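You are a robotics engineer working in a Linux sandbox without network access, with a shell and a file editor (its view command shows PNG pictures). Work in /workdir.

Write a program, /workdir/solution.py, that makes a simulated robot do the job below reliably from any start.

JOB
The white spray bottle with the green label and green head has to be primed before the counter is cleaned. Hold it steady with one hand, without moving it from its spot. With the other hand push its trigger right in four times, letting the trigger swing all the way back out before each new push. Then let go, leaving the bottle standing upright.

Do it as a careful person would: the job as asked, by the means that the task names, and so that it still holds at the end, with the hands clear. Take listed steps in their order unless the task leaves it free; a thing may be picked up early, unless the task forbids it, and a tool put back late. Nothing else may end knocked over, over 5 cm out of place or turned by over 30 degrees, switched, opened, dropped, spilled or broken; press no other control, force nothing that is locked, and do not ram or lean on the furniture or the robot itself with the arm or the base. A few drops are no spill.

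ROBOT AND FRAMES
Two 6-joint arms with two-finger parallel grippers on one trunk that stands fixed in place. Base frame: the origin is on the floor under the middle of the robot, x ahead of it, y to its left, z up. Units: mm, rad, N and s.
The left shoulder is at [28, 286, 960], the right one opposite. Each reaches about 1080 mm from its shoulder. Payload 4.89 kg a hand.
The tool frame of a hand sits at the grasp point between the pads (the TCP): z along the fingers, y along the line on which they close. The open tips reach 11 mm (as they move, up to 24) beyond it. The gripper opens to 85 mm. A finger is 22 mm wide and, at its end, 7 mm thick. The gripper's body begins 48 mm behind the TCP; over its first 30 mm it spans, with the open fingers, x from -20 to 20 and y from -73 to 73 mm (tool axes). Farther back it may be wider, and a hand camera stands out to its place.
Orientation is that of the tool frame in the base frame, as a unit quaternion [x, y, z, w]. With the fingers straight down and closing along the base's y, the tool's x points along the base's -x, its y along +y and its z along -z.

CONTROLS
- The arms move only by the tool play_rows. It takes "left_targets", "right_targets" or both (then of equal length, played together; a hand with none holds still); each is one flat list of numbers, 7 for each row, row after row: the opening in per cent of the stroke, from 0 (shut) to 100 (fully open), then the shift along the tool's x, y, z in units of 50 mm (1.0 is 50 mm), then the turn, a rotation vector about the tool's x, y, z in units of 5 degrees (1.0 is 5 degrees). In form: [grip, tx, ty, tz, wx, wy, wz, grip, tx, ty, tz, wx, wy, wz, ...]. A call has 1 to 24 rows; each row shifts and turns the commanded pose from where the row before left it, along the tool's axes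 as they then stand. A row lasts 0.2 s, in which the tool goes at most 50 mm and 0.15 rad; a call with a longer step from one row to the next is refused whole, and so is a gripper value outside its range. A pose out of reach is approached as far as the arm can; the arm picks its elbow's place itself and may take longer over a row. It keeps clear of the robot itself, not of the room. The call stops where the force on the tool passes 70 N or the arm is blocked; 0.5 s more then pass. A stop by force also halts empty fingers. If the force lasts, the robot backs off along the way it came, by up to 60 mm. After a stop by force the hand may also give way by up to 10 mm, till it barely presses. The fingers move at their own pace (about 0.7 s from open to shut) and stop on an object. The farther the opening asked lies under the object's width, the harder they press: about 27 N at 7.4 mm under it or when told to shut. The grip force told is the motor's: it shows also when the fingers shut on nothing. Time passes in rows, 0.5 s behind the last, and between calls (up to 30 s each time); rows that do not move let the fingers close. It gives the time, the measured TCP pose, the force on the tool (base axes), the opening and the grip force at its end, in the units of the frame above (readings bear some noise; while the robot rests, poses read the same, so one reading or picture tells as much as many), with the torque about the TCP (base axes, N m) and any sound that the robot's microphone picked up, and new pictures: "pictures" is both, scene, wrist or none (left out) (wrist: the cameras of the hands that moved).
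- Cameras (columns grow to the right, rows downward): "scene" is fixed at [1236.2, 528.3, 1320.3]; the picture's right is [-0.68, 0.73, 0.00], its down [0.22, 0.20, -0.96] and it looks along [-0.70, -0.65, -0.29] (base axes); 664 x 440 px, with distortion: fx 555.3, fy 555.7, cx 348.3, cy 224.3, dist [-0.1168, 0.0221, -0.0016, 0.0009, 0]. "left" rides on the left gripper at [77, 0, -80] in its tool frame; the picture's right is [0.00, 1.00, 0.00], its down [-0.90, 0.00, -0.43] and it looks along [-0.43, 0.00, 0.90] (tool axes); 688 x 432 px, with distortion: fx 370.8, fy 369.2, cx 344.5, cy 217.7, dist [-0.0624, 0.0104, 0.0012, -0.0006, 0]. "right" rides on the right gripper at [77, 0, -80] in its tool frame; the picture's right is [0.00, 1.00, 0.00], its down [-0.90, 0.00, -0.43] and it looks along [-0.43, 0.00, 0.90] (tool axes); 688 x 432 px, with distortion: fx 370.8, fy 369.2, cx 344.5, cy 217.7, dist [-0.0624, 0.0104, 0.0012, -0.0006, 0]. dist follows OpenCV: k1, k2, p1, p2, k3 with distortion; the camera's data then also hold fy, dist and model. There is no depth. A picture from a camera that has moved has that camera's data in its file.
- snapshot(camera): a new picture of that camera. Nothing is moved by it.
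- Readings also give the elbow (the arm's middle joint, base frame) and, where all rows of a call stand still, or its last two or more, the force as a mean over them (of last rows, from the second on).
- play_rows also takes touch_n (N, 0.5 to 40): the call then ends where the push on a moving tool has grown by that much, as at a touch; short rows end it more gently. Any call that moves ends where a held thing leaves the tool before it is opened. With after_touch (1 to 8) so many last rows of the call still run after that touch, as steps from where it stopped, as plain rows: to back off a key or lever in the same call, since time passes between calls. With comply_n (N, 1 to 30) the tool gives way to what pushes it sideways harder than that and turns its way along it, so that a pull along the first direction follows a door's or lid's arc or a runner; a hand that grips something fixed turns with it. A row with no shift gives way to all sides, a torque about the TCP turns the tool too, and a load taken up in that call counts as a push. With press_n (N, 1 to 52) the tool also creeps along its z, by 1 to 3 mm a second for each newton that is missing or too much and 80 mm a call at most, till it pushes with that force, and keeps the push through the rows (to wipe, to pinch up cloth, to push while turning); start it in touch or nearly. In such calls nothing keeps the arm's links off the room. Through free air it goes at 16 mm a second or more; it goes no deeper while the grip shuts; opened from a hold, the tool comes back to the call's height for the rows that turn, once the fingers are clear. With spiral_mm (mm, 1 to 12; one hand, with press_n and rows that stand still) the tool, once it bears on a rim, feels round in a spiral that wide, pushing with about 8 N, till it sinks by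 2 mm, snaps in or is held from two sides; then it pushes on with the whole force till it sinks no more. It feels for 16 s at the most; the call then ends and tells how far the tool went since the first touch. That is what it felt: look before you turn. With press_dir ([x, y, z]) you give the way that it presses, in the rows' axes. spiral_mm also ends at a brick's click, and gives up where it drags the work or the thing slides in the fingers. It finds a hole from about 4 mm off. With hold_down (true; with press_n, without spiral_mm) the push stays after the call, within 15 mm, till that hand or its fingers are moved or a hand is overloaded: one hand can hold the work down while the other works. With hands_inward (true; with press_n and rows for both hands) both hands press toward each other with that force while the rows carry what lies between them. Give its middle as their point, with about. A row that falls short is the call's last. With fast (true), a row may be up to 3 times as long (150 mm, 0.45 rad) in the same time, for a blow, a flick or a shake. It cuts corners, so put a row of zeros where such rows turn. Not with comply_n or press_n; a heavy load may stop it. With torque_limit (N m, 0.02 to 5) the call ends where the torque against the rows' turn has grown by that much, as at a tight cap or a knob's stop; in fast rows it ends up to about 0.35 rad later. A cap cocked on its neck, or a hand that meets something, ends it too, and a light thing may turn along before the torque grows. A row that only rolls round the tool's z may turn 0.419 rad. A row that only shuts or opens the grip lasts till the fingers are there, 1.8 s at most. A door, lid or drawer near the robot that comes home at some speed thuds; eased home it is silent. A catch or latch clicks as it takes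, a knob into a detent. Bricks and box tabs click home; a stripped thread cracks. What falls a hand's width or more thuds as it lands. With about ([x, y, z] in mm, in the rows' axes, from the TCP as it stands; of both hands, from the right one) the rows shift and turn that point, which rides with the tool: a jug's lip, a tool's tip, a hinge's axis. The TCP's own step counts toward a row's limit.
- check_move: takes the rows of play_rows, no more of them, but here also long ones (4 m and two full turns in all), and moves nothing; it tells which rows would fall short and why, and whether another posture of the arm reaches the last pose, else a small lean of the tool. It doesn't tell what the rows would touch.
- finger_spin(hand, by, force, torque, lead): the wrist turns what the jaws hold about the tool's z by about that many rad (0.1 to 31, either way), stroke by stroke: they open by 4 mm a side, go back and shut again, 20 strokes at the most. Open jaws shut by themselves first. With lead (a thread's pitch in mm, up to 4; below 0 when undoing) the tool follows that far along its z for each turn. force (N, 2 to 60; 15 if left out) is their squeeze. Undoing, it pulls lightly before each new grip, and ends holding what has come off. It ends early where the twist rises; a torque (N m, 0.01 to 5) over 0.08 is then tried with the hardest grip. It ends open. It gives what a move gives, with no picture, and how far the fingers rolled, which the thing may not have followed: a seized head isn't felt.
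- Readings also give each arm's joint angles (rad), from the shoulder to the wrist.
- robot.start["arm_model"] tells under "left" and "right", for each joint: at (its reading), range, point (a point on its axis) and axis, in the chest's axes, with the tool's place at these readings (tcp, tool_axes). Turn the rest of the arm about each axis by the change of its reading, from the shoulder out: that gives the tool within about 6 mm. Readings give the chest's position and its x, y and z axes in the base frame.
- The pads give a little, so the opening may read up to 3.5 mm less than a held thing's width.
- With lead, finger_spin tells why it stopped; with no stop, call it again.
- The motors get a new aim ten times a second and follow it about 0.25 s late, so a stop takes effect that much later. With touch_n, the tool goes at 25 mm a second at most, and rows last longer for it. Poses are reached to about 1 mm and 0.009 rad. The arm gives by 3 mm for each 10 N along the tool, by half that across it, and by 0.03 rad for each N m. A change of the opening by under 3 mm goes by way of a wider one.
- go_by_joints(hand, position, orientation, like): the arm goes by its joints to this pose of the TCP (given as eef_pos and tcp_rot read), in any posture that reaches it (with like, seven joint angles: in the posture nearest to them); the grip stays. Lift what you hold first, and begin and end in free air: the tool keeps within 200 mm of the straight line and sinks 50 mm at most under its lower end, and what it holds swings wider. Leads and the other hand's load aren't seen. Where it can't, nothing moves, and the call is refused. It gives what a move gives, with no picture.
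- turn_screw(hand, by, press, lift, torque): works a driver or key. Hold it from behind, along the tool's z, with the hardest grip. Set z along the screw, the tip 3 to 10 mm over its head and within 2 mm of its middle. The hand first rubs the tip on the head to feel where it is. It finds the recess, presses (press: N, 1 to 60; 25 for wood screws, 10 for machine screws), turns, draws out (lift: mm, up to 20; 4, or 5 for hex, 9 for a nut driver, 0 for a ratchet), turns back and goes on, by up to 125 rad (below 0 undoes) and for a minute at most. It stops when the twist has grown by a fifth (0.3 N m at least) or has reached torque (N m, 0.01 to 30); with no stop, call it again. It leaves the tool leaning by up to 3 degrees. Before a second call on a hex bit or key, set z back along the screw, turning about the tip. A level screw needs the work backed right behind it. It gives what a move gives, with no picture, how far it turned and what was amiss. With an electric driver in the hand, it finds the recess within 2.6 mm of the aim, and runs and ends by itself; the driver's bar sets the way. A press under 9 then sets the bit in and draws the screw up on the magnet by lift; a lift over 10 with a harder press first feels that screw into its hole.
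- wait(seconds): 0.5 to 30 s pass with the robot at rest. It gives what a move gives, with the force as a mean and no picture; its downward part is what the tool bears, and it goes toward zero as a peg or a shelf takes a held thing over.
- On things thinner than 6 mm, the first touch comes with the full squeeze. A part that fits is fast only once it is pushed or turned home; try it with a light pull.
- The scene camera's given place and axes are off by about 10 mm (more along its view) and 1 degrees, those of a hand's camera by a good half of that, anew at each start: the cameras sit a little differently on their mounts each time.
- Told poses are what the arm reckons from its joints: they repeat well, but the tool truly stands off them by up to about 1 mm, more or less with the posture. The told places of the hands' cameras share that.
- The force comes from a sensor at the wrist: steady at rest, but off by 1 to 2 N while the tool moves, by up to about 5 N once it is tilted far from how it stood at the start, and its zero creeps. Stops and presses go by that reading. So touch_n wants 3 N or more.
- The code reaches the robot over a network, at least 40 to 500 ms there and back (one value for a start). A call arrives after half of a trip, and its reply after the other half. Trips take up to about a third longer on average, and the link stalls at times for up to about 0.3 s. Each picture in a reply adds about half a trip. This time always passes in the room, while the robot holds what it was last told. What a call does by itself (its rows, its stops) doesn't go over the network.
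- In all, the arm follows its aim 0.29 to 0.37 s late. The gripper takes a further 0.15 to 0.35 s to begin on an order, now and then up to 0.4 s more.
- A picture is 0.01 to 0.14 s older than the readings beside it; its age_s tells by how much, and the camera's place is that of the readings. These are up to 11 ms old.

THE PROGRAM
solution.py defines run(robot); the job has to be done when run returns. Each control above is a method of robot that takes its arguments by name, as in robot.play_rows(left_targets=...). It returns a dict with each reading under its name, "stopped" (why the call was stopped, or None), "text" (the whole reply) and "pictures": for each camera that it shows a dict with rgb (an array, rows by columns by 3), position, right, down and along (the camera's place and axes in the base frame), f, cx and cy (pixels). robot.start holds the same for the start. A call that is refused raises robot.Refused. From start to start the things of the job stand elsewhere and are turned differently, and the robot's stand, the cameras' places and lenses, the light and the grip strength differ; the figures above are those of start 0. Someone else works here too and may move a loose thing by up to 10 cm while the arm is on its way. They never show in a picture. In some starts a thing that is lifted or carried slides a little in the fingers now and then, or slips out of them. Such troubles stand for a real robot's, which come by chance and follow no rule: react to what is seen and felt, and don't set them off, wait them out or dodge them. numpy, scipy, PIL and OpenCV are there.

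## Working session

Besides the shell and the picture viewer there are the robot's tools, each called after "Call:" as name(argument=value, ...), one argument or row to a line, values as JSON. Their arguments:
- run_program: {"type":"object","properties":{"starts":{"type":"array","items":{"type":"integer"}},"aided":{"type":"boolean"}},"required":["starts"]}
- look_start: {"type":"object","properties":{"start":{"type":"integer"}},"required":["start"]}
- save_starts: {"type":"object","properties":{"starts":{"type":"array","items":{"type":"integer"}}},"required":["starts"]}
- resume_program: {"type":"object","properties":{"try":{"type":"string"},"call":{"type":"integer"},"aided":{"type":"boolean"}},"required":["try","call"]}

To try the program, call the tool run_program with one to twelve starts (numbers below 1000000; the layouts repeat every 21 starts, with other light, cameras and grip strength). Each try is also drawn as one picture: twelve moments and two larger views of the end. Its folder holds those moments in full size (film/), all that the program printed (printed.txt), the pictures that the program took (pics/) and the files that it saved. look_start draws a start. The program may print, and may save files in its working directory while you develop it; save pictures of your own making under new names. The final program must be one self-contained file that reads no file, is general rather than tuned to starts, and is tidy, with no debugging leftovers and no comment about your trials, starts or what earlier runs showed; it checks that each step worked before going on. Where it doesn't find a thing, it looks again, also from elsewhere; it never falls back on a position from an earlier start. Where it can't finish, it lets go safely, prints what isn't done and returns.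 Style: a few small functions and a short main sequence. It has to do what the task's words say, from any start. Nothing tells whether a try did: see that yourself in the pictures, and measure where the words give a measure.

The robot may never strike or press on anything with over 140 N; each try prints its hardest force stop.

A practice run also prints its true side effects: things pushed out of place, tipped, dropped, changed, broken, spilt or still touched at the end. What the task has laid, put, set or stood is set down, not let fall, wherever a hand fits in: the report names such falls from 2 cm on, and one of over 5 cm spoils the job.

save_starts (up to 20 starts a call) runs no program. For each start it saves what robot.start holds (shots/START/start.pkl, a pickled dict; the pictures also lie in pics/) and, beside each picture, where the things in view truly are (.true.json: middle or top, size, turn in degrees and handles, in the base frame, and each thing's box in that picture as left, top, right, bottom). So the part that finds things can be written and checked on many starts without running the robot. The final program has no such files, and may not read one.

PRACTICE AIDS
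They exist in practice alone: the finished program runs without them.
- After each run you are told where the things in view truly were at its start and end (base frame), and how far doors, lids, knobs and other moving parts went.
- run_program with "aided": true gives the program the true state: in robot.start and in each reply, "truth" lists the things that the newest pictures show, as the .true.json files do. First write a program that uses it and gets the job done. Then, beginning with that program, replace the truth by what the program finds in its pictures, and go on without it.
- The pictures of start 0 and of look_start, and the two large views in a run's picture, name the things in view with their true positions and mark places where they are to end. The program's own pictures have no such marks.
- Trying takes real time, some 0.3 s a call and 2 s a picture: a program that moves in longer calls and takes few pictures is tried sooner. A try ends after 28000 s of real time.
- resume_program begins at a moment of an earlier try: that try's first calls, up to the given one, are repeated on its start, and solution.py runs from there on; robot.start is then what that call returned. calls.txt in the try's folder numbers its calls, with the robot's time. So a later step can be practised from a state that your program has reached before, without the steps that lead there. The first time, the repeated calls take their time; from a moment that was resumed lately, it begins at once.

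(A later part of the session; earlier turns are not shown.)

View /workdir/runs/012_start6737/film.png

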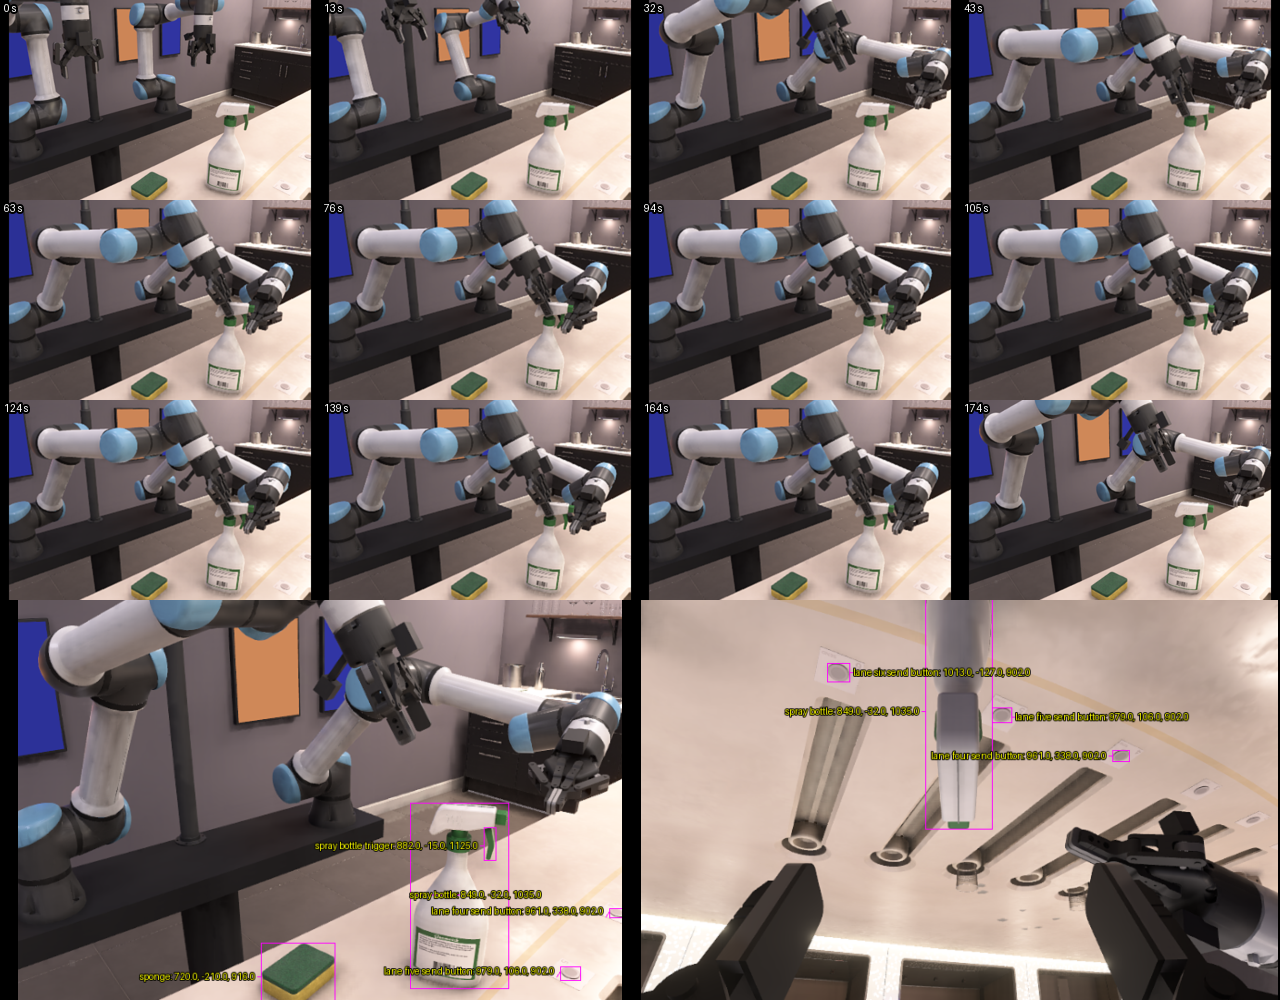

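View /workdir/runs/012_start4425/film.png

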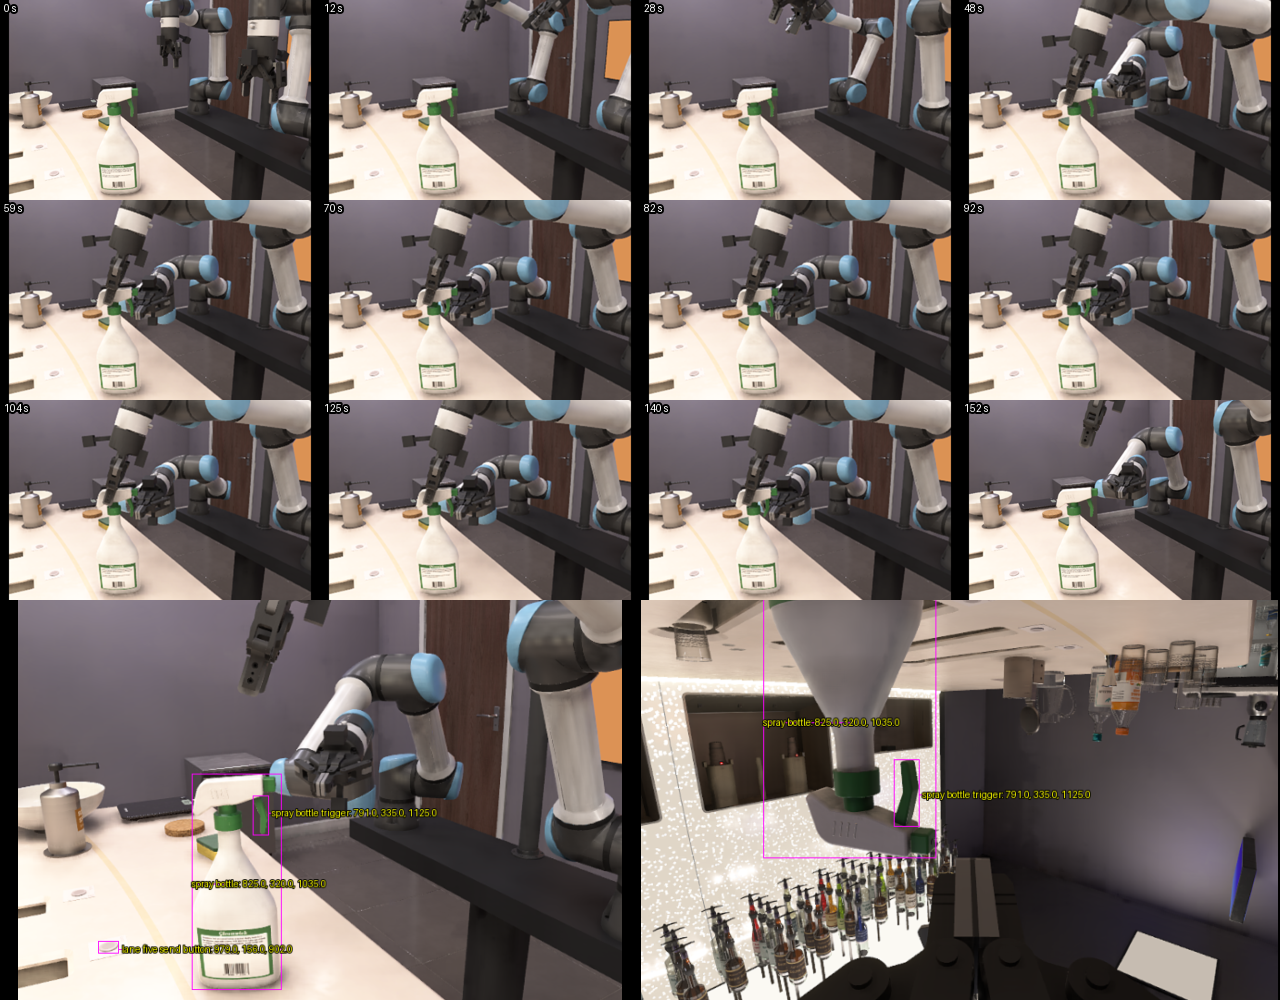

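```bash
cd /workdir && for d in runs/011_* runs/012_*; do echo -n "$d: "; cat $d/printed.txt | tr '\n' ' '; cmp -s $d/solution.py solution.py && echo "(same program)" || echo "(DIFFERENT)"; done; md5sum solution.py; grep -nE "open\(|np\.load|pickle|imwrite|truth" solution.py
```

```text
runs/011_start10025: The bottle is primed and stands on its spot. (same program)
runs/011_start1050: The bottle is primed and stands on its spot. (same program)
runs/011_start21093: The bottle is primed and stands on its spot. (same program)
runs/011_start2143: The bottle is primed and stands on its spot. (same program)
runs/011_start3362: The bottle is primed and stands on its spot. (same program)
runs/011_start42115: The bottle is primed and stands on its spot. (same program)
runs/011_start4413: The bottle is primed and stands on its spot. (same program)
runs/011_start5506: The bottle is primed and stands on its spot. (same program)
runs/011_start63137: The bottle is primed and stands on its spot. (same program)
runs/011_start6725: The bottle is primed and stands on its spot. (same program)
runs/011_start7818: The bottle is primed and stands on its spot. (same program)
runs/011_start8932: The bottle is primed and stands on its spot. (same program)
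runs/012_start10037: The bottle is primed and stands on its spot. (same program)
runs/012_start1062: The bottle is primed and stands on its spot. (same program)
runs/012_start2155: The bottle is primed and stands on its spot. (same program)
runs/012_start3374: The bottle is primed and stands on its spot. (same program)
runs/012_start4425: The bottle is primed and stands on its spot. (same program)
runs/012_start5518: The bottle is primed and stands on its spot. (same program)
runs/012_start6737: The bottle is primed and stands on its spot. (same program)
runs/012_start7830: The bottle is primed and stands on its spot. (same program)
runs/012_start8944: The bottle is primed and stands on its spot. (same program)
fd62fb30ecffd929ba6062463df3069b  solution.py
```

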